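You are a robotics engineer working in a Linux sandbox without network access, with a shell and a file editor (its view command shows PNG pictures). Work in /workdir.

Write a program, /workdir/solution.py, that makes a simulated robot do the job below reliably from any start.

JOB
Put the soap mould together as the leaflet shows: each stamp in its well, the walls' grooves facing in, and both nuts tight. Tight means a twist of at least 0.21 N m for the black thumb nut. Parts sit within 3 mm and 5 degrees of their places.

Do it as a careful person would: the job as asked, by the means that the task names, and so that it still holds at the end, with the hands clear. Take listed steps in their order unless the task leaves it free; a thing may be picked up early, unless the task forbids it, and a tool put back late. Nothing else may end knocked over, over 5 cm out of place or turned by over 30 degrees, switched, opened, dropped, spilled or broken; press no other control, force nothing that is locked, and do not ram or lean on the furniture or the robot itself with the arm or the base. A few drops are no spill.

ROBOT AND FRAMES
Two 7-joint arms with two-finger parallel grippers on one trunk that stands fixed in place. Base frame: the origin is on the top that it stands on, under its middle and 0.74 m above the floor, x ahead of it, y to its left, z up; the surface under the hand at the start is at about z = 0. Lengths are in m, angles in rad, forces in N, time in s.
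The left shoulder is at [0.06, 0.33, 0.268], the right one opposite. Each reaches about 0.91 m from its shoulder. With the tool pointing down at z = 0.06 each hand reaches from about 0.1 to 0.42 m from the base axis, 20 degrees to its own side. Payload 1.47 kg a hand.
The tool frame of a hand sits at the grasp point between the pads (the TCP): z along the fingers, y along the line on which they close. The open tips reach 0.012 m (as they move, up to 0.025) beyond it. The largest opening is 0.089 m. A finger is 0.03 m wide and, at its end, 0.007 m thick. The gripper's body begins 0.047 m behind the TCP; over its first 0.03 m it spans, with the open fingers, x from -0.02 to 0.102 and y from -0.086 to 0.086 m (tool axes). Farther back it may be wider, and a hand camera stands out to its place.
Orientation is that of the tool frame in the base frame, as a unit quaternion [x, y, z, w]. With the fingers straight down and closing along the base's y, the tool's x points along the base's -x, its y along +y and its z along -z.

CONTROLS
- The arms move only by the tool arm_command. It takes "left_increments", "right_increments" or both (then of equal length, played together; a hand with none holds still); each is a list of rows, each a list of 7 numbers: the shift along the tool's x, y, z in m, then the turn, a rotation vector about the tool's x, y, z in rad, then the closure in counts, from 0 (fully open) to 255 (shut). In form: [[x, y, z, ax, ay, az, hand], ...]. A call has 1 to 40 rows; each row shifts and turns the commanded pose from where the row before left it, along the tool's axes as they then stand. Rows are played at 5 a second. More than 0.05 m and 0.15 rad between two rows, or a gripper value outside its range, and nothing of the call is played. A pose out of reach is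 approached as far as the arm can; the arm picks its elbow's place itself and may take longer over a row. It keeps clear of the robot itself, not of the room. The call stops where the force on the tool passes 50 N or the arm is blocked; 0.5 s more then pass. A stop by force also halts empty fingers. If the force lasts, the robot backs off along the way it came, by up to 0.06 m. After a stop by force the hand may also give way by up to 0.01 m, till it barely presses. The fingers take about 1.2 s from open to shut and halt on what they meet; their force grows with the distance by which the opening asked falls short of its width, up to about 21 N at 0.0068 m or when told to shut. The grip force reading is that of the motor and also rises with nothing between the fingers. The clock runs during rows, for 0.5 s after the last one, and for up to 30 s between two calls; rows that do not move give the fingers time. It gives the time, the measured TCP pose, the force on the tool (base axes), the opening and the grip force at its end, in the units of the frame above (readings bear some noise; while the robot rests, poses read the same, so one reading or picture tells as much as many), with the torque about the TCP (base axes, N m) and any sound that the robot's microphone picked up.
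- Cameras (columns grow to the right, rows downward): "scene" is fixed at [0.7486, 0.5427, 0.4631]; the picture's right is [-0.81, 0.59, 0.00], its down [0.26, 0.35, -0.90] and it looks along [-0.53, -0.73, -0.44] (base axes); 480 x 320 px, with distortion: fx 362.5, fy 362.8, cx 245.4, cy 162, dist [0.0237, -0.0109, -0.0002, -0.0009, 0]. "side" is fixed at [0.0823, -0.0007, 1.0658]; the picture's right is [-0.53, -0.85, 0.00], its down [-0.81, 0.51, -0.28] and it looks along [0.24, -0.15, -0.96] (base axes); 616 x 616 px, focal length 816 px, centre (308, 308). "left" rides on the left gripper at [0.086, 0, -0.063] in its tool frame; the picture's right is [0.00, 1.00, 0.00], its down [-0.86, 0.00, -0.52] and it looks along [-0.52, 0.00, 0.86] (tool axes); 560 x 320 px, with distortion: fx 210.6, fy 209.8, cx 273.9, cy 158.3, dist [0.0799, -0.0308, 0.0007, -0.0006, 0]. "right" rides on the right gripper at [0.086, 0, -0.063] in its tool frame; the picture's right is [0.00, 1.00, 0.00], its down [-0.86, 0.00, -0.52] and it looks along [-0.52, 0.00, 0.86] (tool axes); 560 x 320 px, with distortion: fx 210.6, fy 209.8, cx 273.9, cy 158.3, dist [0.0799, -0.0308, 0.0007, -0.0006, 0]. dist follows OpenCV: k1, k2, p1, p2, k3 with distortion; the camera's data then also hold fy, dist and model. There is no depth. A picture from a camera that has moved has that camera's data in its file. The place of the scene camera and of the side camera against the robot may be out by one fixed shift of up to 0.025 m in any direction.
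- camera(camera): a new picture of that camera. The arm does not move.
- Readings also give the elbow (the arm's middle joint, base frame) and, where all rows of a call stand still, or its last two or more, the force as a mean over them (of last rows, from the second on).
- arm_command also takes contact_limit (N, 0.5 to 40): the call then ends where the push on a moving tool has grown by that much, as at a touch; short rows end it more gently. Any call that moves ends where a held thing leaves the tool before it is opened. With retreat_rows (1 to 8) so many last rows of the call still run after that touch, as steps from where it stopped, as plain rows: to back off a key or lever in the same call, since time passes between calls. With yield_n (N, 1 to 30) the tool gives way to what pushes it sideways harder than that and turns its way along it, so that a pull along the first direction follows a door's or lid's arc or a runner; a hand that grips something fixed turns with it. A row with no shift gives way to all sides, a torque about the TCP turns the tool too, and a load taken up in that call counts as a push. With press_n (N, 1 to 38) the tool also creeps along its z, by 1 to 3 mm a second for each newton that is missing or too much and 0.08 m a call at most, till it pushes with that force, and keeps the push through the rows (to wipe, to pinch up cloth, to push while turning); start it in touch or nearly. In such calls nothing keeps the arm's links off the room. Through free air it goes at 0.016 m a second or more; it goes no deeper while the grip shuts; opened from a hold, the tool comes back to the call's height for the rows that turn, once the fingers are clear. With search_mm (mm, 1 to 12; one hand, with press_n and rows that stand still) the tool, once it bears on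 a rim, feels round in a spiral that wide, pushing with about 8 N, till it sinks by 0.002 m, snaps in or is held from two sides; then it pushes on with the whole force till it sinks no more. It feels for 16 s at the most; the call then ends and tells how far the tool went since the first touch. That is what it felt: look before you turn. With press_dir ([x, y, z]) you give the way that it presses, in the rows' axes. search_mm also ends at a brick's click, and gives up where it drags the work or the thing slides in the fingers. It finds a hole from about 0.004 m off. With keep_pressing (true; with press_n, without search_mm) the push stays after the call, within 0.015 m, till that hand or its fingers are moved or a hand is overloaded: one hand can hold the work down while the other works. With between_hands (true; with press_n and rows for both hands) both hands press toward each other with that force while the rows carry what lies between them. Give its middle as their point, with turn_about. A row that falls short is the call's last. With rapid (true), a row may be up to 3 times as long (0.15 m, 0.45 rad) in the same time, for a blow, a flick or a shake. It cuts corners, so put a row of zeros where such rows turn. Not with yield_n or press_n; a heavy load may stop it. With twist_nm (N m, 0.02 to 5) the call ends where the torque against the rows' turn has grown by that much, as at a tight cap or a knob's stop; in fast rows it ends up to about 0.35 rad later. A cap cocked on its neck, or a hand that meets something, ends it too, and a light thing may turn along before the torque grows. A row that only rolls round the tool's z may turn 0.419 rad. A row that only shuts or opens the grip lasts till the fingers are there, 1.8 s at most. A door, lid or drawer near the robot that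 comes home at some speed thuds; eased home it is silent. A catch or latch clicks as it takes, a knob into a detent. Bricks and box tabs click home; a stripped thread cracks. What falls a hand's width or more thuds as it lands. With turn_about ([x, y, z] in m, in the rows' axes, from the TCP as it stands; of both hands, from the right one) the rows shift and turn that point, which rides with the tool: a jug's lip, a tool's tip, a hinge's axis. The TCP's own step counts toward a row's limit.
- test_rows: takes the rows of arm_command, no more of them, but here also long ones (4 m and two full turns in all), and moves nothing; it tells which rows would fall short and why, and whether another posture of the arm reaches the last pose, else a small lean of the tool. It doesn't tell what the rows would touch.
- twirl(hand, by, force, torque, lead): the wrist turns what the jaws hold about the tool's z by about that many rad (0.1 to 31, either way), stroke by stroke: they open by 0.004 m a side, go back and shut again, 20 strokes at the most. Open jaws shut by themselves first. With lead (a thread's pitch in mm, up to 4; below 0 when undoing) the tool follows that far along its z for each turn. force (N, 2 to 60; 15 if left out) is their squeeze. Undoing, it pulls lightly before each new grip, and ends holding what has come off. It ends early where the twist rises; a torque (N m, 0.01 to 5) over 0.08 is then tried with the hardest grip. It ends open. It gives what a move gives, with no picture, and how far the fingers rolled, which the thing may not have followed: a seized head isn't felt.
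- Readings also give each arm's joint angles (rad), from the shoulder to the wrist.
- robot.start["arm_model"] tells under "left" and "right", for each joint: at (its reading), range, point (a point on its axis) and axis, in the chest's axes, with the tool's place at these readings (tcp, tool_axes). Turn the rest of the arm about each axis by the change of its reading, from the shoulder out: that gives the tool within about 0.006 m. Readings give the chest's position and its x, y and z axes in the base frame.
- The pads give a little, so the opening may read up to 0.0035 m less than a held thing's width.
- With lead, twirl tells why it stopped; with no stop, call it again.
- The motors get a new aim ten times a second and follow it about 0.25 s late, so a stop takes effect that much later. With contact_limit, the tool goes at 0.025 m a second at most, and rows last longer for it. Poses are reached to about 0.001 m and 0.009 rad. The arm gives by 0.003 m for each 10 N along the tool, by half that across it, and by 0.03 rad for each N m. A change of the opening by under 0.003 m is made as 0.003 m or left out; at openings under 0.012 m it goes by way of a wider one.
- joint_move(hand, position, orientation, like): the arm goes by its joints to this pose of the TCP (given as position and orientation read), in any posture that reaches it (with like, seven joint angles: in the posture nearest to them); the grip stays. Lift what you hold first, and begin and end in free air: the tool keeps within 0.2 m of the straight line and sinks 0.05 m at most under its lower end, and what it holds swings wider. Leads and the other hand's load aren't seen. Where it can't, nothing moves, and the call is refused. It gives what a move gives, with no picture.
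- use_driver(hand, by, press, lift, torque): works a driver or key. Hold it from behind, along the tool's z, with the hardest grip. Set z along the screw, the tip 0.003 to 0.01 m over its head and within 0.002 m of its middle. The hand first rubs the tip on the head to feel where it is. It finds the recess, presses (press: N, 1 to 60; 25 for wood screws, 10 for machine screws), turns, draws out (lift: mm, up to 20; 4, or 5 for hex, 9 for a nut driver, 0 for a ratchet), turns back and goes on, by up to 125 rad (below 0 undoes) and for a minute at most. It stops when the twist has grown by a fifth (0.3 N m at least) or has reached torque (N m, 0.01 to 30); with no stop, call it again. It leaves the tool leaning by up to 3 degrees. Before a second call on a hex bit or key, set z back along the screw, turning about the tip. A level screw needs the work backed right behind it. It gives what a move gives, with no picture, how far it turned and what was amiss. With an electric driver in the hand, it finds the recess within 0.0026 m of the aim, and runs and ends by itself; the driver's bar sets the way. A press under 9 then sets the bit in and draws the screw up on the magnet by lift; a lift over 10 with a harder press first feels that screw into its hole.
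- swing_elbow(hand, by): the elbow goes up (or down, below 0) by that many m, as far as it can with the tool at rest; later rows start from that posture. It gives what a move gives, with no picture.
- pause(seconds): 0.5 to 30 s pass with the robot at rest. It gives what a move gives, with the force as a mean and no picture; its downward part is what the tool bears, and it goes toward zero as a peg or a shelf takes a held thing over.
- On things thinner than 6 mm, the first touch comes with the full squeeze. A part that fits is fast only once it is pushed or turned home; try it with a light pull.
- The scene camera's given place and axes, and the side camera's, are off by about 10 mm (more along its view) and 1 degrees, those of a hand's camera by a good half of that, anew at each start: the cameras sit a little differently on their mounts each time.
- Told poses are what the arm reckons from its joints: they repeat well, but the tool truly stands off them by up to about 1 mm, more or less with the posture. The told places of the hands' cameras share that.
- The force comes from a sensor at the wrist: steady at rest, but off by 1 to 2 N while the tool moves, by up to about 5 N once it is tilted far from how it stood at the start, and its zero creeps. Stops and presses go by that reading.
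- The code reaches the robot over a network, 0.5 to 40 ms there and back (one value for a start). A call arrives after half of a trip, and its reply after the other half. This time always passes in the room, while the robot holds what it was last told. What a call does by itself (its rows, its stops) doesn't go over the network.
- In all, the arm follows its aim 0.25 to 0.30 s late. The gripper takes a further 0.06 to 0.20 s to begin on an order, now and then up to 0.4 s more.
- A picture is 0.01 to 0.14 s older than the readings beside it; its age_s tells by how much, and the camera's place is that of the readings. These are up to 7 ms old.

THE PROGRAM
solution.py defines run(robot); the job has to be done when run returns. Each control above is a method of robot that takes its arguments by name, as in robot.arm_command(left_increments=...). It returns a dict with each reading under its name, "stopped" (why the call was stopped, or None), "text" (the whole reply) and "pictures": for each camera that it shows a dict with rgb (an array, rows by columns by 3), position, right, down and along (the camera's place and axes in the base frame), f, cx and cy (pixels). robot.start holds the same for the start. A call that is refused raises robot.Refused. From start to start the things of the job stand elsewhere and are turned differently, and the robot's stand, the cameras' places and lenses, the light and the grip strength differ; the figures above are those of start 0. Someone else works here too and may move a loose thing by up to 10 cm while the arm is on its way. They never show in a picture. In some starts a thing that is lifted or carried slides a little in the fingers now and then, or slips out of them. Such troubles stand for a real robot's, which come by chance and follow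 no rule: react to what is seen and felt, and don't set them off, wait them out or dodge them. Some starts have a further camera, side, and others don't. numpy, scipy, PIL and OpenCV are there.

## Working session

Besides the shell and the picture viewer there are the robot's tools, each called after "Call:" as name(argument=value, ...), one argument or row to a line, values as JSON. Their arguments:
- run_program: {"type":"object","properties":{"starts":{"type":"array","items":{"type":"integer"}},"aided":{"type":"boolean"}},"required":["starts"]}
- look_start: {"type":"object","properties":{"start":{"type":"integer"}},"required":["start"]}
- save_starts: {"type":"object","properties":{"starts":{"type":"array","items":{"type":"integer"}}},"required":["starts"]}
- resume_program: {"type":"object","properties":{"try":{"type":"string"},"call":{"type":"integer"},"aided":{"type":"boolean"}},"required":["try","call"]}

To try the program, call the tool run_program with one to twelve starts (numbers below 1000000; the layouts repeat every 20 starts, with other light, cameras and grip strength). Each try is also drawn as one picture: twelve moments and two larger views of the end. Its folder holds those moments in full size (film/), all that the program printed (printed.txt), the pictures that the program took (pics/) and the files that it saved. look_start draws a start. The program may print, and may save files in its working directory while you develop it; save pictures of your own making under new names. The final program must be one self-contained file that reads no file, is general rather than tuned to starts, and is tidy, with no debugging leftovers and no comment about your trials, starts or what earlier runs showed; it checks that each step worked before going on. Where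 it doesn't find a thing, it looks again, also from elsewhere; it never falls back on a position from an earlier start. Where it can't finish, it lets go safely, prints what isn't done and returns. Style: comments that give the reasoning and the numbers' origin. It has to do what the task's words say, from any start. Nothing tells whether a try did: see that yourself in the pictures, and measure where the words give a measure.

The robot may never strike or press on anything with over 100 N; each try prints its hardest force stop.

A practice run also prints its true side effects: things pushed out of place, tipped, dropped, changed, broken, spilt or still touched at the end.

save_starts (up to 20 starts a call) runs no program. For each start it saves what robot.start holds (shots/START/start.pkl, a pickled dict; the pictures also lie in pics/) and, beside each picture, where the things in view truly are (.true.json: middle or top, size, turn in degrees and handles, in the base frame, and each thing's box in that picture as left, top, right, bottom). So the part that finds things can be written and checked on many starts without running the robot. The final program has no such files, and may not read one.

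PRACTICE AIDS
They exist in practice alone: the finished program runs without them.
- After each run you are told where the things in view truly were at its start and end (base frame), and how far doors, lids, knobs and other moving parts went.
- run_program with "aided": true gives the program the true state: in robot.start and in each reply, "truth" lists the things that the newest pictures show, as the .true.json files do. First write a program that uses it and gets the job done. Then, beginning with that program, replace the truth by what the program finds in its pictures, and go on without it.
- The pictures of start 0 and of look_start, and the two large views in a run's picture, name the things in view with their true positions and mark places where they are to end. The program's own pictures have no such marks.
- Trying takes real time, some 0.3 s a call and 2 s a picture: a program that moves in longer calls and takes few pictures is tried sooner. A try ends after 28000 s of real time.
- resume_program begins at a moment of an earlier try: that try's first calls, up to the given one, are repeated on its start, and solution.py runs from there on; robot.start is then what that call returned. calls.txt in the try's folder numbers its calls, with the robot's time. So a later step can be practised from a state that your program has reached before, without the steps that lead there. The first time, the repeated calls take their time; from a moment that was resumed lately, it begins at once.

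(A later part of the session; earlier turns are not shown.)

```bash
cd /workdir && cat final.py | sed -n 1480,1850p
```

```text
        self.lost = {}          # for a kind, the place where one of its parts went missing
        self.overview = []      # the latest pictures of the whole table
        self.boards, self.bin = [], []
        self.parked = set()
        # Until the leaflet is found, the hands keep off the far side of the table.
        self.leaflet = [Box.between([540, 800], [-500, 500], [0, 280])]
        self.columns = [Box(shift(*hand.shoulder[:2], 0.16) @ turn(EZ, yaw), [0.058, 0.058, 0.16])
                        for hand in self.hands for yaw in (0, np.pi / 4)]

    def tall_things(self):
        """What is in the way even at a safe height. The work is laid out to both sides of the leaflet;
        farther out than 0.6 m from that, and than the hands' own starting room, there may be furniture."""
        middle = self.leaflet[0].pose[1, 3]
        bounds = [Box(shift(0.3, side * (max(0.555, side * middle + 0.6) + 0.5), 0.3), [0.6, 0.5, 0.6])
                  for side in (-1, 1)]
        return self.leaflet + self.columns + bounds

    def fitted(self, hand):
        return moved([box for thing in self.seated for box in thing.boxes()], self.bases[hand])

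    def mould(self, hand, wells=False):
        """The base and what is in it. With 'wells' the slab ends at their floors, so that stamps fit in."""
        return moved(BASE.boxes[:-1] if wells else BASE.boxes, self.bases[hand]) + self.fitted(hand)

    def clutter(self, but=None):
        return [box for thing in self.loose if thing is not but for box in thing.boxes()]

    def solids(self, hand, but=None):
        return self.boards + self.bin + self.mould(hand) + self.clutter(but)

    def missing(self, kind):
        return len(kind.seats) - sum(thing.kind is kind for thing in self.loose + self.seated)

    def lose(self, thing):
        self.loose.remove(thing)
        self.lost[thing.kind] = thing.place

    def nearer_hand(self, point):
        return min(self.hands, key=lambda hand: hand.radius(point))

    def park(self, hand, obstacles=()):
        if hand not in self.parked:
            hand.travel(pointing_down([0.27, 0.44 * hand.side, 0.36], 0), self.tall_things() + list(obstacles))
            self.parked.add(hand)

    def go(self, hand, pose, like=None):
        """Takes a hand to a pose, with the other one out of the way."""
        for other in self.hands:
            if other is not hand:
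                self.park(other)
        self.parked.discard(hand)
        hand.travel(pose, self.tall_things(), like)

    def viewpoints(self, hand, point, yaw, lean, distance, aside):
        """Poses that show a point and that the hand can take, the nearest to the wished way first."""
        obstacles = self.tall_things()
        changes = itertools.product((0, -25, 25, -50, 50), (0, -10, 10, -20, 20, 30), (0, 50), (0, 40, 80), (0, 40))
        for swing, tip, farther, ahead, inwards in sorted(changes, key=lambda change: np.abs(change) @ [2, 2, 1, 1, 1]):
            pose = looking(point, yaw + swing * DEG, lean + tip * DEG, distance + farther * MM)
            pose = hand.over(shift(ahead * MM, -hand.side * inwards * MM) @ pose @ shift(y=aside))
            right, down, along = apply(inv(pose @ CAMERA_IN_TOOL), point)
            if (abs(right) < 0.6 * along and -0.45 * along < down < 0.25 * along    # lower down are the fingers
                    and clearance(moved(hand.boxes(), pose), obstacles) > 0.015 and hand.posture(pose) is not None):
                yield pose

    def view(self, hand, point, yaw, lean, distance, aside=0.0):
        """A picture of a point, as a list of one or none."""
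        if hand.closure and not hand.load:
            hand.rise()
            hand.open_to(WIDE)
        for pose in itertools.islice(self.viewpoints(hand, point, yaw, lean, distance, aside), 5):
            try:
                self.go(hand, pose)
            except Blocked:
                continue
            hand.move(pose, settle=1)
            return [hand.look()]
        return []

    def inspect(self, hand, point, distance=0.22):
        """Two pictures of a place from different sides, which together tell its depth."""
        first = self.view(hand, point, hand.bearing(point) + hand.side * 28 * DEG, 10 * DEG, distance)
        yaw = yaw_of(first[0].tool) if first else hand.bearing(point)
        return first + self.view(hand, point, yaw - hand.side * 56 * DEG, 10 * DEG, distance)

    def circle(self, hand, point):
        """Pictures of a place from all round."""
        return [view for yaw in (120, 40, -40, -120)
                for view in self.view(hand, point, hand.bearing(point) + hand.side * yaw * DEG, 8 * DEG, 0.24)]

    def survey(self, hands, vary=0):
        """Pictures of each hand's half of the table; 'vary' gives other viewpoints."""
        stations = ((0.42, 0.42, 0, 31), (0.24, 0.42, 0, 10), (0.30, 0.34, 90, 15), (0.44, 0.22, 0, 31),
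                    (0.24, 0.20, 0, 10), (0.30, 0.18, -90, 15), (0.36, 0.0, 0, 25))
        return [view for hand in hands for x, y, yaw, lean in stations
                for view in self.view(hand, np.array([x - 0.03 * vary, hand.side * (y - 0.04 * vary), 0]),
                                      hand.side * (yaw - 35 * vary) * DEG, lean * DEG, 0.31 - 0.03 * vary)]

    def get_bearings(self):
        """Finds the base, calibrates both cameras on it, and finds the leaflet and the parts."""
        for hand in sorted(self.hands, key=lambda hand: -abs(hand.pose[1, 3])):
            self.park(hand)
        for vary in range(3):
            self.overview = self.survey(self.hands, vary)
            base = find_base(self.overview)
            if base and base.support > PLAUSIBLE:
                self.bases = {}
                self.overview += [view for hand in self.hands[::-1] for view in self.calibrate(hand, base.pose)]
                if len(self.bases) == 2:
                    break
        else:
            raise Impasse("the base was not found")
        leaflet = find_leaflet(self.overview)
        if leaflet is not None:
            self.leaflet = moved(LEAFLET.boxes, leaflet)
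        self.read_overview()

    def read_overview(self, thorough=False):
        self.boards = find_fixture(self.overview, RACK, FELT) + find_fixture(self.overview, TRAY, FELT)
        self.bin = find_fixture(self.overview, BIN, BIN_TOP) or self.bin
        self.take_stock(Search(self.overview, thorough=thorough), KINDS, PLAUSIBLE if thorough else DOUBTFUL)

    def calibrate(self, hand, base):
        """Views from all round tell the camera's offset from the base's place; two of them are off
        to the side, which shows how the camera is turned."""
        stations = ((-120, 0, 0), (-50, 20, 0.04), (10, 0, 0), (60, 20, -0.04), (100, 0, 0))
        views = [view for yaw, lean, aside in stations for view in
                 self.view(hand, np.r_[base[:2, 3], BASE_TOP], hand.side * yaw * DEG, lean * DEG, 0.23, aside)]
        hand.mount = np.eye(4)
        found = calibrate(hand, views, base) if len(views) > 2 else None
        if found and found.support > SURE:
            # Both ends of the base are alike; its x shall point to the robot's right.
            self.bases[hand] = levelled(found.pose, BASE_TOP) @ turn(EZ, np.pi * (base[1, 0] > 0))
        return views

    def sight_base(self, views):
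        """The base's pose in pictures. If it is not where it was, it is looked for and None is given."""
        hand, known = views[0].hand, self.bases[views[0].hand]
        screens = self.fitted(hand) + [box for view in views for box in moved(hand.held(), view.tool)]
        # The base's bevel gives a second edge close by, so short searches from several starts are safest.
        spread = [2 * MM, 2 * MM, 0.1 * MM, 0.02 * DEG, 0.02 * DEG, 0.5 * DEG]
        fits = [fit(views, BASE, known @ shift(x * MM, y * MM), spread, (2.5, 2, 1.5), screens)
                for x in (0, -2.5, 2.5) for y in (0, -2.5, 2.5)]
        found = max(fits, key=lambda found: found.support + 0.04 * (found is fits[0]))
        if found.support > 0.5:
            if distance(known, found.pose, 0.15) > 1.5 * MM:
                self.shift_base(hand, found.pose)
            return levelled(found.pose, BASE_TOP)
        for vary in range(3):
            views = self.survey([hand], vary - 1) if vary else views + self.inspect(hand, known[:3, 3], 0.3)
            rough = find_base(views)
            found = rough and fit(views, BASE, levelled(rough.pose, BASE_TOP), LEVEL)
            if found and found.support > PLAUSIBLE:
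                self.shift_base(hand, found.pose @ turn(EZ, np.pi * (found.pose[:3, 0] @ known[:3, 0] < 0)))
                return None
        raise Mishap("the base is not to be seen")

    def shift_base(self, hand, pose):
        change = levelled(pose, BASE_TOP) @ inv(self.bases[hand])
        self.bases = {other: change @ base for other, base in self.bases.items()}

    def take_stock(self, search, kinds, least=PLAUSIBLE):
        """Adds what is missing of these kinds to the loose things."""
        barren = self.bin + [box.grown(-0.01) for box in self.tall_things()]
        for kind in filter(self.missing, kinds) if search.views else ():
            others = self.mould(search.views[0].hand, wells=True) + barren + self.clutter()
            found = [thing for thing in search.find(kind, self.missing(kind), others) if thing.quality > least]
            self.loose += found

    def refresh(self, views, point):
        """Checks the things around a point against new pictures, and looks for those that are gone."""
        gone = []
        for thing in self.loose[:]:
            if np.linalg.norm((thing.place - point)[:2]) < 0.09 + thing.kind.length / 2:
                seen = examine(views, thing.kind, thing.pose, [3 * MM] * 3 + [4 * DEG] * 3,
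                               self.mould(views[0].hand, wells=True) + self.clutter(thing), (4, 3, 2, 1.5))
                if seen.quality > PLAUSIBLE:
                    thing.pose, thing.quality = seen.pose, seen.quality
                elif seen.count > 15 or np.allclose(thing.place, point):
                    self.lose(thing)
                    gone.append(thing.kind)
        if gone:
            self.take_stock(Search(views, around(point, gone)), [kind for kind in KINDS if kind in gone])

    def recover(self, kind):
        """Looks from all round at where a part went missing, and then at the mould; gives the last pictures."""
        place, middle, views = self.lost.pop(kind), self.bases[self.hands[0]][:3, 3], []
        for point in (np.r_[place[:2].clip(*TABLE.T), 0.02], middle):
            if self.missing(kind):
                views = self.circle(self.nearer_hand(point), point)
                self.take_stock(Search(views, around(point, [kind]), thorough=True), [kind], least_quality(kind))
        return views

    def measure(self, thing, views, afresh=False):
        """Fits a thing closely. A pose in which it lies square on something is the likelier one."""
        kind, hand, reaches = thing.kind, views[0].hand, (4, 3, 2, 1.5, 1.5)
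        others = self.mould(hand, wells=True) + self.clutter(thing)
        free = examine(views, kind, thing.pose, [3 * MM] * 3 + [5 * DEG] * 3, others, reaches)
        search = Search(views, thorough=True)
        if afresh and kind.round:
            free = max(free, search.tumbled(kind, free.place, others), key=lambda seen: seen.quality)
        elif afresh and free.quality < 0.7:
            free = max(free, *search.slanted(kind, [free.pose], others), key=lambda seen: seen.quality)
        if kind.round:
            free.pose = disc_pose(free)
        under = moved(free.boxes(), shift(z=-0.01))
        floors = {0} | {round(box.top, 4) for box in self.solids(hand, thing) if clearance([box], under) < 0}

        def resting(pose, tilt):
            ways = np.r_[np.c_[pose[:2, :3] * 3 * MM, np.zeros((2, 3))], [np.r_[0, 0, 0, pose[2, :3] * 3 * DEG]]]
            lifts = [floor - Thing(kind, pose).underside for floor in floors]
            return [examine(views, kind, raised(pose, lift), [0.1 * MM] * 3 + [tilt] * 3, others, reaches, ways)
                    for lift in lifts if abs(lift) < 9 * MM]

        square = resting(squared(free.pose), 0.01 * DEG)
        # A disc is too small for its height to be judged well, but it has to rest on something.
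        askew = kind.round and resting(free.pose, 3 * DEG) or [free]
        best = max(square + askew, key=lambda seen: seen.quality + 0.04 * (seen in square))
        if kind.round:
            best.pose = disc_pose(best, None if kind is NUT else thing.pose[:3, 2])
        thing.pose, thing.quality = best.pose, best.quality

    def tell_face(self, thing, views):
        """Turns a stamp's pose so that its z is on the side of the motif, as far as that can be seen."""
        if thing.kind in STAMPS:
            plain = relief(views, thing) < PLAIN and relief(self.circle(views[0].hand, thing.place), thing) < PLAIN
            thing.pose = disc_pose(thing, -EZ if plain else EZ)

    def locate(self, kind):
        """A loose thing of a kind, freshly seen, with the pictures of it."""
        mould = self.mould(self.hands[0])
        for vary in range(4):
            if vary:
                self.overview = self.survey(self.hands, vary - 1)
                self.read_overview(thorough=vary == 3)
            for _ in range(3):
                earlier = {lost: self.recover(lost) for lost in list(self.lost)}.get(kind, [])
                things = [thing for thing in self.loose if thing.kind is kind]
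                if not things:
                    break
                # What lies on the mould is in the way of the rest.
                thing = min(things, key=lambda thing: (clearance(thing.boxes(), mould) > 2 * MM,
                                                       thing.failures, thing.place[0]))
                hand, point = self.nearer_hand(thing.place), thing.place.copy()
                views = self.inspect(hand, point)
                views += nearest_views([view for view in earlier if view.hand is hand], point)
                if not views:
                    self.lose(thing)
                    continue
                self.refresh(views, point)
                for thing in self.loose[:]:
                    if thing.kind is kind and np.linalg.norm(thing.place - point) < 0.02:
                        self.measure(thing, views, afresh=True)
                        if thing.quality > (least_quality(kind) if vary < 3 else PLAUSIBLE):
                            self.tell_face(thing, views)
                            return thing, views
                        self.lose(thing)
        raise Impasse(f"a {kind.name} is nowhere to be seen")


# --------------------------------------------------------------------------------------
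# The job
# --------------------------------------------------------------------------------------

ATTEMPTS = 8                # for each part, counting those that only turn it or put it within reach
TWIST, PITCH = 0.3, 1.25    # N m, well over the 0.21 asked for; mm, as an M8 thread has
CIRCLES = np.array([0.9, 1.4, 1.9, 2.4, 1.4]) * MM
STROKE = 1.6                # rad; strokes this short keep the camera and the elbow to one side


class Job(Bench):
    def __init__(self, robot):
        super().__init__(robot)
        self.robot = robot
        self.barred = []        # tool poses that turned out to be blocked
        self.origin = None      # the site that the latest part was taken from

    def free_seats(self, kind):
        return [seat for seat in kind.seats if not any(thing.pose is seat for thing in self.seated)]

    def source(self, thing, hand, rough=False):
        """A thing's site. A rough grip takes it as if it lay square, with fingers opened wide enough for its slant."""
        pose, gaps = thing.pose, [9, 6, 3.5, 2]
        # What a thing lies on is no obstacle, as the fingers stay above its underside anyway.
        obstacles = self.tall_things() + [box for box in self.solids(hand, thing) if box.top > thing.underside + 2 * MM]
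        if rough:
            square = Thing(thing.kind, squared(pose))
            # Standing, it is pinched at its top; lying, the fingers have to get down beside its low edge.
            if thing.kind.below_middle(square.pose) > 0.6 * thing.kind.size.min():
                top = square.pose[2, :3] * 0.3 * thing.kind.size[1:].max()
                pose = shift(*apply(thing.pose, top) - apply(square.pose, top)) @ square.pose
            else:
                pose = raised(square.pose, thing.underside - square.underside)
            gaps = [16, 12] + gaps
        return Site(thing.kind, [pose], obstacles, thing.underside + 0.7 * MM, np.array(gaps) * MM, self.barred,
                    steepest=(42 if thing.kind.round else 50) * DEG, askew=thing.boxes() * rough)

    def target(self, kind, hand, but=None):
        # A nut is let go on the tip of its stud; a stamp may drop the last millimetre into its well.
        poses = [raised(self.bases[hand] @ seat, kind.entry * (kind is NUT)) for seat in self.free_seats(kind)]
        poses = [pose for pose in poses if clearance(moved(kind.shape.boxes, pose), self.clutter(but)) > 0]
        if not poses:
            raise Mishap(f"something lies where the {kind.name} belongs")
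        obstacles = self.tall_things() + self.mould(hand, wells=True) + self.clutter(but)
        return Site(kind, poses, obstacles, BASE_TOP - 0.3 * MM, [4 * MM], self.barred, steepest=38 * DEG)

    def spare_sites(self, kind, hand, avoid):
        """Free places among the work to put a part down, the roomiest first."""
        middle = self.leaflet[0].pose[1, 3]
        plan = Plan([], np.eye(4), [(0.13, 0.54), (middle - 0.44, middle + 0.44)], 2 * MM)
        free = np.zeros(plan.grid.shape[:2], np.uint8)
        free[1:-1, 1:-1] = 1
        obstacles = self.tall_things() + self.solids(hand, avoid)
        for box in obstacles:
            # A part may lie on a board's felt, but not across its edge.
            outline = cv2.convexHull(plan.cells(box.corners())[:, ::-1].copy())
            cv2.drawContours(free, [outline], 0, 0, cv2.FILLED if box.top > FELT + MM else 1)
        room = cv2.distanceTransform(free, cv2.DIST_L2, 3) * plan.pitch
        off_reach = abs(np.linalg.norm((plan.grid - hand.shoulder)[..., :2], axis=-1) - 0.41)
        # A disc that is let go at up to 45 degrees falls flat; from 60 on it stays on its edge.
        tilts = {0: 0, 25: 3, 45: 10, 90: 25, 180: 0} if kind.round else dict.fromkeys((0, 90, 180, 270), 0)
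        attitudes = [(turn(EZ, yaw * DEG) @ turn(EX, tilt * DEG), cost)
                     for tilt, cost in tilts.items() for yaw in range(0, 360, 45)]
        for _, spot in plan.peaks((room - 0.05 * off_reach) * (off_reach < 0.14), 0 * room, 0.015, 40, 0.02):
            poses, costs = [], []
            for attitude, cost in attitudes:
                pose = shift(*spot[:2, 3], FELT + kind.below_middle(attitude)) @ attitude
                cells = plan.cells(apply(pose, 1.25 * kind.core)).clip(0, np.array(room.shape) - 1)
                if room[tuple(cells.T)].min() > 0.008:
                    poses.append(pose), costs.append(cost)
            if poses and not (avoid and np.linalg.norm((spot[:3, 3] - avoid.place)[:2]) < 0.04):
                yield Site(kind, poses, obstacles, FELT + MM, [8 * MM], self.barred, costs)

    def hover(self, hold, tool):
        """Takes a hand above 'tool', which is about the hold's pose. A hold that it can't get to is barred."""
        try:
            self.go(hold.hand, hold.hand.over(tool), hold.joints)
        except Blocked:
            self.barred.append((hold.hand, hold.tool))
            raise

    def pick(self, thing, hold, views, rough=False):
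        """Takes a thing with a planned hold, looking again twice on the way down."""
        hand, kind, grip, tool = hold.hand, thing.kind, hold.grip, hold.tool
        own = inv(thing.pose) @ tool
        views = [view for view in views if view.hand is hand]
        hand.rise()
        hand.open_to(hold.opening)
        self.hover(hold, tool)
        if not hand.reaches(tool):
            self.barred.append((hand, tool))
            raise Mishap(f"the {kind.name} is out of reach this way")
        way = way_out(tool)
        clear = max(box.top for box in thing.boxes()) - lowest(moved(finger_boxes(grip.width), tool))
        for height in (0.055, 0.012):
            if not hand.move(shift(*(clear + height) * way) @ tool, settle=2):
                self.barred.append((hand, tool))
                raise Mishap(f"the way to the {kind.name} is blocked")
            views.append(hand.look())
            before = thing.pose
            last = examine(views[-1:], kind, before, [1.5 * MM] * 3 + [1 * DEG] * 3,
                           self.mould(hand, wells=True) + self.clutter(thing), (8, 5, 3, 2))
            if last.quality < DOUBTFUL or np.linalg.norm(last.place - before[:3, 3]) > 5 * MM:
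                raise Mishap(f"the {kind.name} is no longer where it was")
            self.measure(thing, views)
            # A disc's pose says nothing about its turn, and a plate may prove to be the other way round.
            tool = shift(*thing.place - before[:3, 3]) @ tool if kind.round else thing.pose @ own
            if distance(hold.tool, tool) > 6 * MM or thing.pose[:3, 2] @ before[:3, 2] < 0.8:
                raise Mishap(f"the {kind.name} lies otherwise than it seemed")
        hand.move(shift(*(clear + 4 * MM) * way) @ tool, pace=0.01)
        if not hand.move(tool, pace=0.004, settle=2, contact_limit=4):
```

```bash
cd /workdir && cat final.py | sed -n '1850,$p'
```

```text
        if not hand.move(tool, pace=0.004, settle=2, contact_limit=4):
            short = (hand.pose - tool)[:3, 3] @ way
            if short > 0.4 * clear:
                self.barred.append((hand, hold.tool))
                hand.move(shift(*0.03 * way) @ hand.aim)
                raise Mishap(f"the fingers did not get down beside the {kind.name}")
            hand.move(shift(*(short + MM) * way) @ tool, settle=1)
        if min(clear, kind.width + kind.height - grip.width) < 5 * MM:
            # The rounded tips ride over a thin thing unless they graze what it lies on, so they feel for
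            # that. They reach farther as they shut.
            hand.move(shift(*-4 * MM * way) @ tool, pace=MM, contact_limit=2)
            hand.move(raised(hand.pose, tip_reach(grip.width) - tip_reach(hold.opening) - 0.8 * MM), settle=1)
        self.close_on(hand, kind, grip, tool, rough)
        self.loose.remove(thing)
        if not hand.move(raised(hand.aim, 0.03), pace=0.01, contact_limit=8):
            self.loose.append(thing)
            self.let_go(hand, hold.opening)
            raise Mishap(f"the {kind.name} is caught")
        hand.rise()

    def close_on(self, hand, kind, grip, tool, rough=False):
        """Shuts the fingers on a part for which 'tool' is the grip's pose, and notes how it is held."""
        opening = hand.opening
        hand.open_to(0)
        less, more = (np.inf, np.inf) if rough else (3.5 * MM, 2 * MM)
        if not max(grip.width - less, grip.width / 2) < hand.opening < grip.width + more:
            self.barred.append((hand, tool))
            hand.open_to(opening)
            hand.move(hand.aim @ shift(z=-0.03), pace=0.01)
            raise Mishap(f"the fingers did not get the {kind.name}")
        # The pads centre and square the part; along them it is where the tool truly stood.
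        off = six_of(inv(tool) @ hand.pose) * [1, 0, 1, 0, 1, 0]
        hand.load = Load(kind, grip, inv(grip.tool @ step(off)))

    def seat(self, hand):
        """Puts the load into a free seat and lets go of it there; gives that seat."""
        load, kind = hand.load, hand.load.kind
        for attempt in range(4):
            hold = self.target(kind, hand).hold(hand, load.grip)
            if not hold:
                break
            local = inv(self.bases[hand]) @ hold.tool @ inv(load.grip.tool)
            views = self.inspect(hand, self.bases[hand][:3, 3], 0.26) if attempt else []
            self.hover(hold, self.bases[hand] @ local @ inv(load.pose))
            hand.move(hand.aim, settle=1)
            views.append(hand.look())
            if kind is not NUT:
                load.follow(views[-1])
            base = self.sight_base(views)
            if base is not None and (self.set_on_stud if kind is NUT else self.insert)(hand, base @ local):
                self.let_go(hand, hold.opening)
                return min(kind.seats, key=lambda seat: np.linalg.norm((seat - local)[:3, 3]))
            hand.move(raised(hand.aim, 0.02), pace=0.005)
        raise Mishap(f"the {kind.name} did not go into its seat")

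    def insert(self, hand, pose):
        """Feels the load down to a pose; tells whether it may be let go there.

        The guides leave 0.6 mm a side, less than the arm's steps, so where the part catches it is
        rubbed round in small circles. From about 3 N at its end, a plate swings in the fingers.
        """
        load, kind, entry = hand.load, hand.load.kind, hand.load.kind.entry
        hand.move(raised(pose, entry + 0.01) @ inv(load.pose), pace=0.02, settle=2)
        free = hand.force
        if load.follow(hand.look()):
            hand.move(raised(pose, entry + 0.01) @ inv(load.pose), settle=2)
        tool, level, blocked, rounds = pose @ inv(load.pose), np.inf, False, 0
        for _ in range(12):
            if not blocked:
                hand.move(raised(tool, -6 * MM), MM, contact_limit=1.5 if level == np.inf else 2)
                height = (hand.pose - tool)[2, 3]
                if height < 2.5 * MM:
                    return True
                rounds, level = rounds * (height > level - 3 * MM), height
            # Deep in its guides a part has little room, and it may be home already.
            if rounds >= (2 if level < 0.01 and not kind.round else len(CIRCLES)):
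                break
            if (rounds % 2 or level < entry - 5 * MM) and not kind.round and load.follow(hand.look()):
                break
            # Eight rows make a circle. The later rounds also turn the part to and fro by about the arm's step.
            middle, radius = raised(tool, level - 1.8 * MM), CIRCLES[rounds]
            hand.play([shift(radius * np.cos(k * np.pi / 4), radius * np.sin(k * np.pi / 4), max(0, 0.8 - k / 10) * MM)
                       @ turned_about(middle, pose[:3, 3], bool(rounds) * 0.4 * DEG * np.sin(k * np.pi / 8))
                       for k in range(1, 17)] + [middle] * 3)
            rounds += 1
            # A side force that is more than friction comes from the guides and points to their middle.
            aside = (hand.force - free) * [1, 1, 0]
            if np.linalg.norm(aside) > 2:
                pose, tool, middle = (shift(*unit(aside) * min(np.linalg.norm(aside) / 4, 1.5) * MM) @ some
                                      for some in (pose, tool, middle))
                hand.move(middle, settle=2)
            blocked = (hand.force - free)[2] > 1.5
        # Whether a part that got this far is caught, or has sunk in the fingers and is home, shows once it is let go.
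        return level < 0.01

    def set_on_stud(self, hand, pose):
        """Feels a nut down onto its stud; tells whether it may be let go there.

        The thread takes it from 2 mm off, but as the fingers shut, its flutes may roll it along them by
        up to 4 mm. In a picture that looks just like sinking in the fingers; the touch tells which it is.
        """
        tool = pose @ inv(hand.load.pose)
        hand.move(raised(tool, 0.014), pace=0.02, settle=2)
        view = hand.look()
        known, seen = (apply(view.tool, held[:3, 3]) for held in (hand.load.pose, hand.load.seen_in(view)))
        sight, sunk = unit(seen - view.pose[:3, 3]), known[2] - seen[2]
        hand.move(raised(tool, -6 * MM), MM, contact_limit=1.5)
        height = (hand.pose - tool)[2, 3]
        unexplained = sunk - np.median([sunk, 0, height * (abs(height) > 1.5 * MM)])
        rolled = unexplained * sight / sight[2] * [1, 1, 0]
        # A pixel covers 0.6 mm there.
        if 0.8 * MM / abs(sight[2]) < np.linalg.norm(rolled) < 5 * MM:
            hand.move(shift(*-rolled) @ raised(hand.aim, MM), settle=1)
            hand.move(shift(*-rolled) @ raised(tool, -6 * MM), MM, contact_limit=1.5)
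        return height < 0.01

    def let_go(self, hand, opening):
        hand.open_to(opening)
        hand.move(shift(*0.03 * way_out(hand.aim)) @ hand.aim, pace=0.01)

    def put_down(self, hold):
        """Sets the load down by touch, on the table or on felt."""
        hand, load = hold.hand, hold.hand.load
        tool = hold.tool @ inv(hold.grip.tool) @ inv(load.pose)
        self.hover(hold, tool)
        hand.move(raised(tool, 0.012), pace=0.005, settle=2, contact_limit=2.5)
        hand.move(raised(tool, -FELT - 8 * MM), pace=1.5 * MM, contact_limit=2.5)
        self.loose.append(Thing(load.kind, hand.pose @ load.pose))
        self.let_go(hand, hold.opening)

    def unload(self, hand):
        """Frees a hand of a part that it could not fit."""
        for site in itertools.chain(self.spare_sites(hand.load.kind, hand, None), [self.origin]):
            hold = site.hold(hand, hand.load.grip)
            if hold:
                return self.put_down(hold)
        raise Impasse(f"there is no place to put the {hand.load.kind.name} down")

    def hand_over(self, take, leave, tool, pose):
        """Passes the load to the other hand, whose 'tool' pose on the part is given."""
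        giver, taker, kind = take.hand, leave.hand, take.hand.load.kind
        self.go(giver, pose @ inv(giver.load.pose))
        taker.open_to(leave.grip.width + 0.02)
        self.parked.discard(taker)
        part = giver.pose @ giver.load.pose
        taker.travel(part @ tool @ shift(z=-0.07), self.tall_things() + moved(giver.boxes(), giver.pose))
        views = []
        for back in (0.07, 0.035):
            taker.move(part @ tool @ shift(z=-back), settle=2)
            views.append(taker.look())
            seen = fit(views, kind.shape, part, [3 * MM] * 3 + [2 * DEG] * 3, (10, 7, 5, 3, 2, 1.5),
                       moved(gripper_boxes(giver.opening), giver.pose))
            if seen.support > DOUBTFUL:
                part = seen.pose
        if not taker.move(part @ tool, pace=0.004, settle=2, contact_limit=4):
            taker.move(taker.aim @ shift(z=-0.07))
            raise Mishap(f"the hands could not pass the {kind.name}")
        self.close_on(taker, kind, leave.grip, part @ tool)
        giver.open_to(take.opening)
        giver.move(giver.aim @ shift(z=-0.07), pace=0.015)
        self.park(giver, moved(taker.boxes(), taker.pose))

    def stroke_starts(self, seat, left, opening):
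        """The holds from which a hand can twirl a nut that is 'left' above its seat."""
        for hand, yaw in itertools.product(self.hands, np.arange(0, 360, 15) * DEG):
            # The tips go 11 mm down the nut's side, and so stay 6 mm above the bar.
            place = (self.bases[hand] @ seat)[:3, 3] + (left + NUT.height / 2 - 11 * MM + tip_reach(NUT.width)) * EZ
            tools = [pointing_down(place, yaw - part * STROKE) for part in (0, 0.5, 1)]
            room = min(clearance(moved(gripper_boxes(opening), tool), self.tall_things()) for tool in tools)
            if room <= 0.005 or is_barred(self.barred, hand, tools[0]):
                continue
            postures = [hand.posture(tool) for tool in tools]
            if all(joints is not None for joints in postures) and postures[0][6] < postures[2][6]:
                swivel = max(abs(joints[2]) for joints in postures)
                cost = abs(postures[1][6]) + 0.05 / room + 6 * swivel + (hand in self.parked)
                yield Hold(hand, None, tools[0], opening, cost, postures[0])

    def tighten(self, seat, left):
        """Runs a nut down the thread that is left; gives the hand that did it and whether the twist was reached."""
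        opening = NUT.width + 0.014
        hold = min(self.stroke_starts(seat, left, opening), key=lambda hold: hold.cost, default=None)
        if not hold:
            raise Impasse("no hand can turn a nut on its stud")
        hand, start = hold.hand, hold.tool
        hand.rise()
        hand.open_to(opening)
        self.hover(hold, start)
        if not hand.move(start, pace=0.005, settle=1, contact_limit=4):
            return hand, False
        # 8 mm of thread take 40 rad; half as much again allows for a late bite.
        rolled, tight = 0.0, False
        for _ in range(int(60 / STROKE)):
            hand.move(raised(start, -min(left, rolled * PITCH * MM / (2 * np.pi))))
            reply = hand.twirl(by=STROKE, lead=PITCH, torque=TWIST)
            rolled += reply.get("fingers rolled", 0)
            if reply["stopped"]:
                tight = "torque asked for" in reply["stopped"]
                break
        self.let_go(hand, opening)
        return hand, tight

    def sits(self, thing, hand, seat, above=0.0):
        """Whether a thing was seen in a seat, or up to so far above it, within the 3 mm and 5 degrees allowed."""
        offs = [inv(self.bases[hand] @ seat) @ thing.pose @ alike for alike in thing.kind.alike]
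        return thing.quality > DOUBTFUL and any(
            np.linalg.norm(off[:3, 3] - np.clip(off[2, 3], 0, above) * EZ) < 2.8 * MM
            and min(off[2, 2], 1 if thing.kind.round else off[0, 0]) > np.cos(4.5 * DEG) for off in offs)

    def check(self, hand, kind, seat):
        """Looks from three sides at a part that was let go in a seat; gives it as it is seen."""
        pose = self.bases[hand] @ seat
        hand.move(raised(hand.aim, 0.04), settle=2)
        views = [hand.look()] + self.inspect(hand, pose[:3, 3], 0.19)
        seen = examine(views, kind, pose, [3 * MM] * 3 + [4 * DEG] * 3, self.mould(hand, wells=True), (4, 3, 2, 1.5))
        if seen.quality > DOUBTFUL:
            self.tell_face(seen, views)
        return seen

    def fetch(self, thing, views):
        """Takes a thing; gives the hand that holds it fit for its seat, or None if it was only moved."""
        kind, near = thing.kind, views[0].hand
        hands = sorted(self.hands, key=lambda hand: hand is not near)
        grips, source, target = grips_of(kind), self.source(thing, near), self.target(kind, near, thing)
        self.origin = source
        way = direct_way(hands[:1], grips, source, target) or direct_way(hands[1:], grips, source, target)
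        if way:
            take, leave = way
            self.pick(thing, take, views)
            return take.hand
        # A disc on its edge is laid flat first, which also shows which way up it is.
        way = thing.pose[2, 2] < (-0.7 if kind.round else 0.7) and handover_way(hands, grips, source, target)
        if way:
            take, leave, tool, pose = way
            self.pick(thing, take, views)
            self.hand_over(take, leave, tool, pose)
            return leave.hand
        # Else it is moved to where there is room, or failing that, so are its nearest neighbours.
        gaps = {other: clearance(other.boxes(), thing.boxes()) for other in self.loose if other is not thing}
        for other in [thing] + sorted((other for other in gaps if gaps[other] < 0.03), key=gaps.get):
            if self.set_aside(other, hands, views):
                return None
        raise Mishap(f"there is no way to take the {kind.name} where it lies")

    def set_aside(self, thing, hands, views):
        """Takes a thing to a free place, if there is a way to."""
        for rough, hand in itertools.product((False, True), hands):
            self.origin = self.source(thing, views[0].hand, rough)
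            for site in itertools.islice(self.spare_sites(thing.kind, hand, thing), 4):
                way = direct_way([hand], grips_of(thing.kind), self.origin, site)
                if way:
                    self.pick(thing, way[0], views, rough)
                    self.put_down(way[1])
                    return True
        return False

    def fit_part(self, kind):
        """One attempt at bringing a part of a kind into the mould."""
        for hand in self.hands:
            if hand.load:
                self.unload(hand)
        # Failing again and again, a thing may lie otherwise than it seemed.
        for thing in [thing for thing in self.loose if thing.kind is kind and thing.failures > 1]:
            self.lose(thing)
        thing, views = self.locate(kind)
        thing.failures += 1
        hand, left = views[0].hand, NUT.entry * (kind is NUT)
        # An earlier attempt may have left it in place after all, or part of the way down its thread.
        seat = next((seat for seat in self.free_seats(kind) if self.sits(thing, hand, seat, left)), None)
        if seat is None:
            hand = self.fetch(thing, views)
            if not hand:
                return
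            seat = self.seat(hand)
            # It counts as loose until it has been seen to sit right.
            thing.pose = raised(self.bases[hand] @ seat, left)
            self.loose.append(thing)
        else:
            left = np.clip(thing.place[2] - BASE_TOP - seat[2, 3], 0, left)
        hand, tight = self.tighten(seat, left) if kind is NUT else (hand, True)
        seen = self.check(hand, kind, seat)
        thing.pose = seen.pose
        if not (tight and self.sits(seen, hand, seat)):
            raise Mishap(f"the {kind.name} does not sit right" if tight else "the nut is not tight")
        self.loose.remove(thing)
        self.seated.append(Thing(kind, seat))

    def assemble(self):
        self.get_bearings()
        for kind in KINDS:
            for _ in range(ATTEMPTS * len(kind.seats)):
                try:
                    if self.free_seats(kind):
                        self.fit_part(kind)
                except (Mishap, self.robot.Refused) as mishap:
                    print(f"Trying again: {mishap}.")
                    if isinstance(mishap, Slip):
                        self.lost[mishap.kind] = mishap.pose[:3, 3]
            if self.free_seats(kind):
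                raise Impasse(f"a {kind.name} could not be fitted")

    def withdraw(self):
        for hand in sorted(self.hands, key=lambda hand: not hand.load):
            try:
                if hand.load:
                    self.unload(hand)
                self.park(hand)
            except (Mishap, Impasse, self.robot.Refused) as trouble:
                print(f"The {hand.name} hand stays where it is: {trouble}.")


def run(robot):
    job = Job(robot)
    try:
        job.assemble()
    except (Mishap, Impasse, robot.Refused) as trouble:
        missing = [f"{len(job.free_seats(kind))} x {kind.name}" for kind in KINDS if job.free_seats(kind)]
        print(f"Giving up: {trouble}. Not fitted: {', '.join(missing)}.")
    else:
        print("The mould is together and both nuts are tight.")
    job.withdraw()
```

```bash
cd /workdir && rm -f inject.txt replay.txt && cp final.py solution.py && python -c "import solution" && grep -n -i -E "dev\b|trial|start [0-9]|run [0-9]|open\(|pickle" solution.py; cp -r src src_028; cp final.py final_028.py
```

```text
(no output)
```

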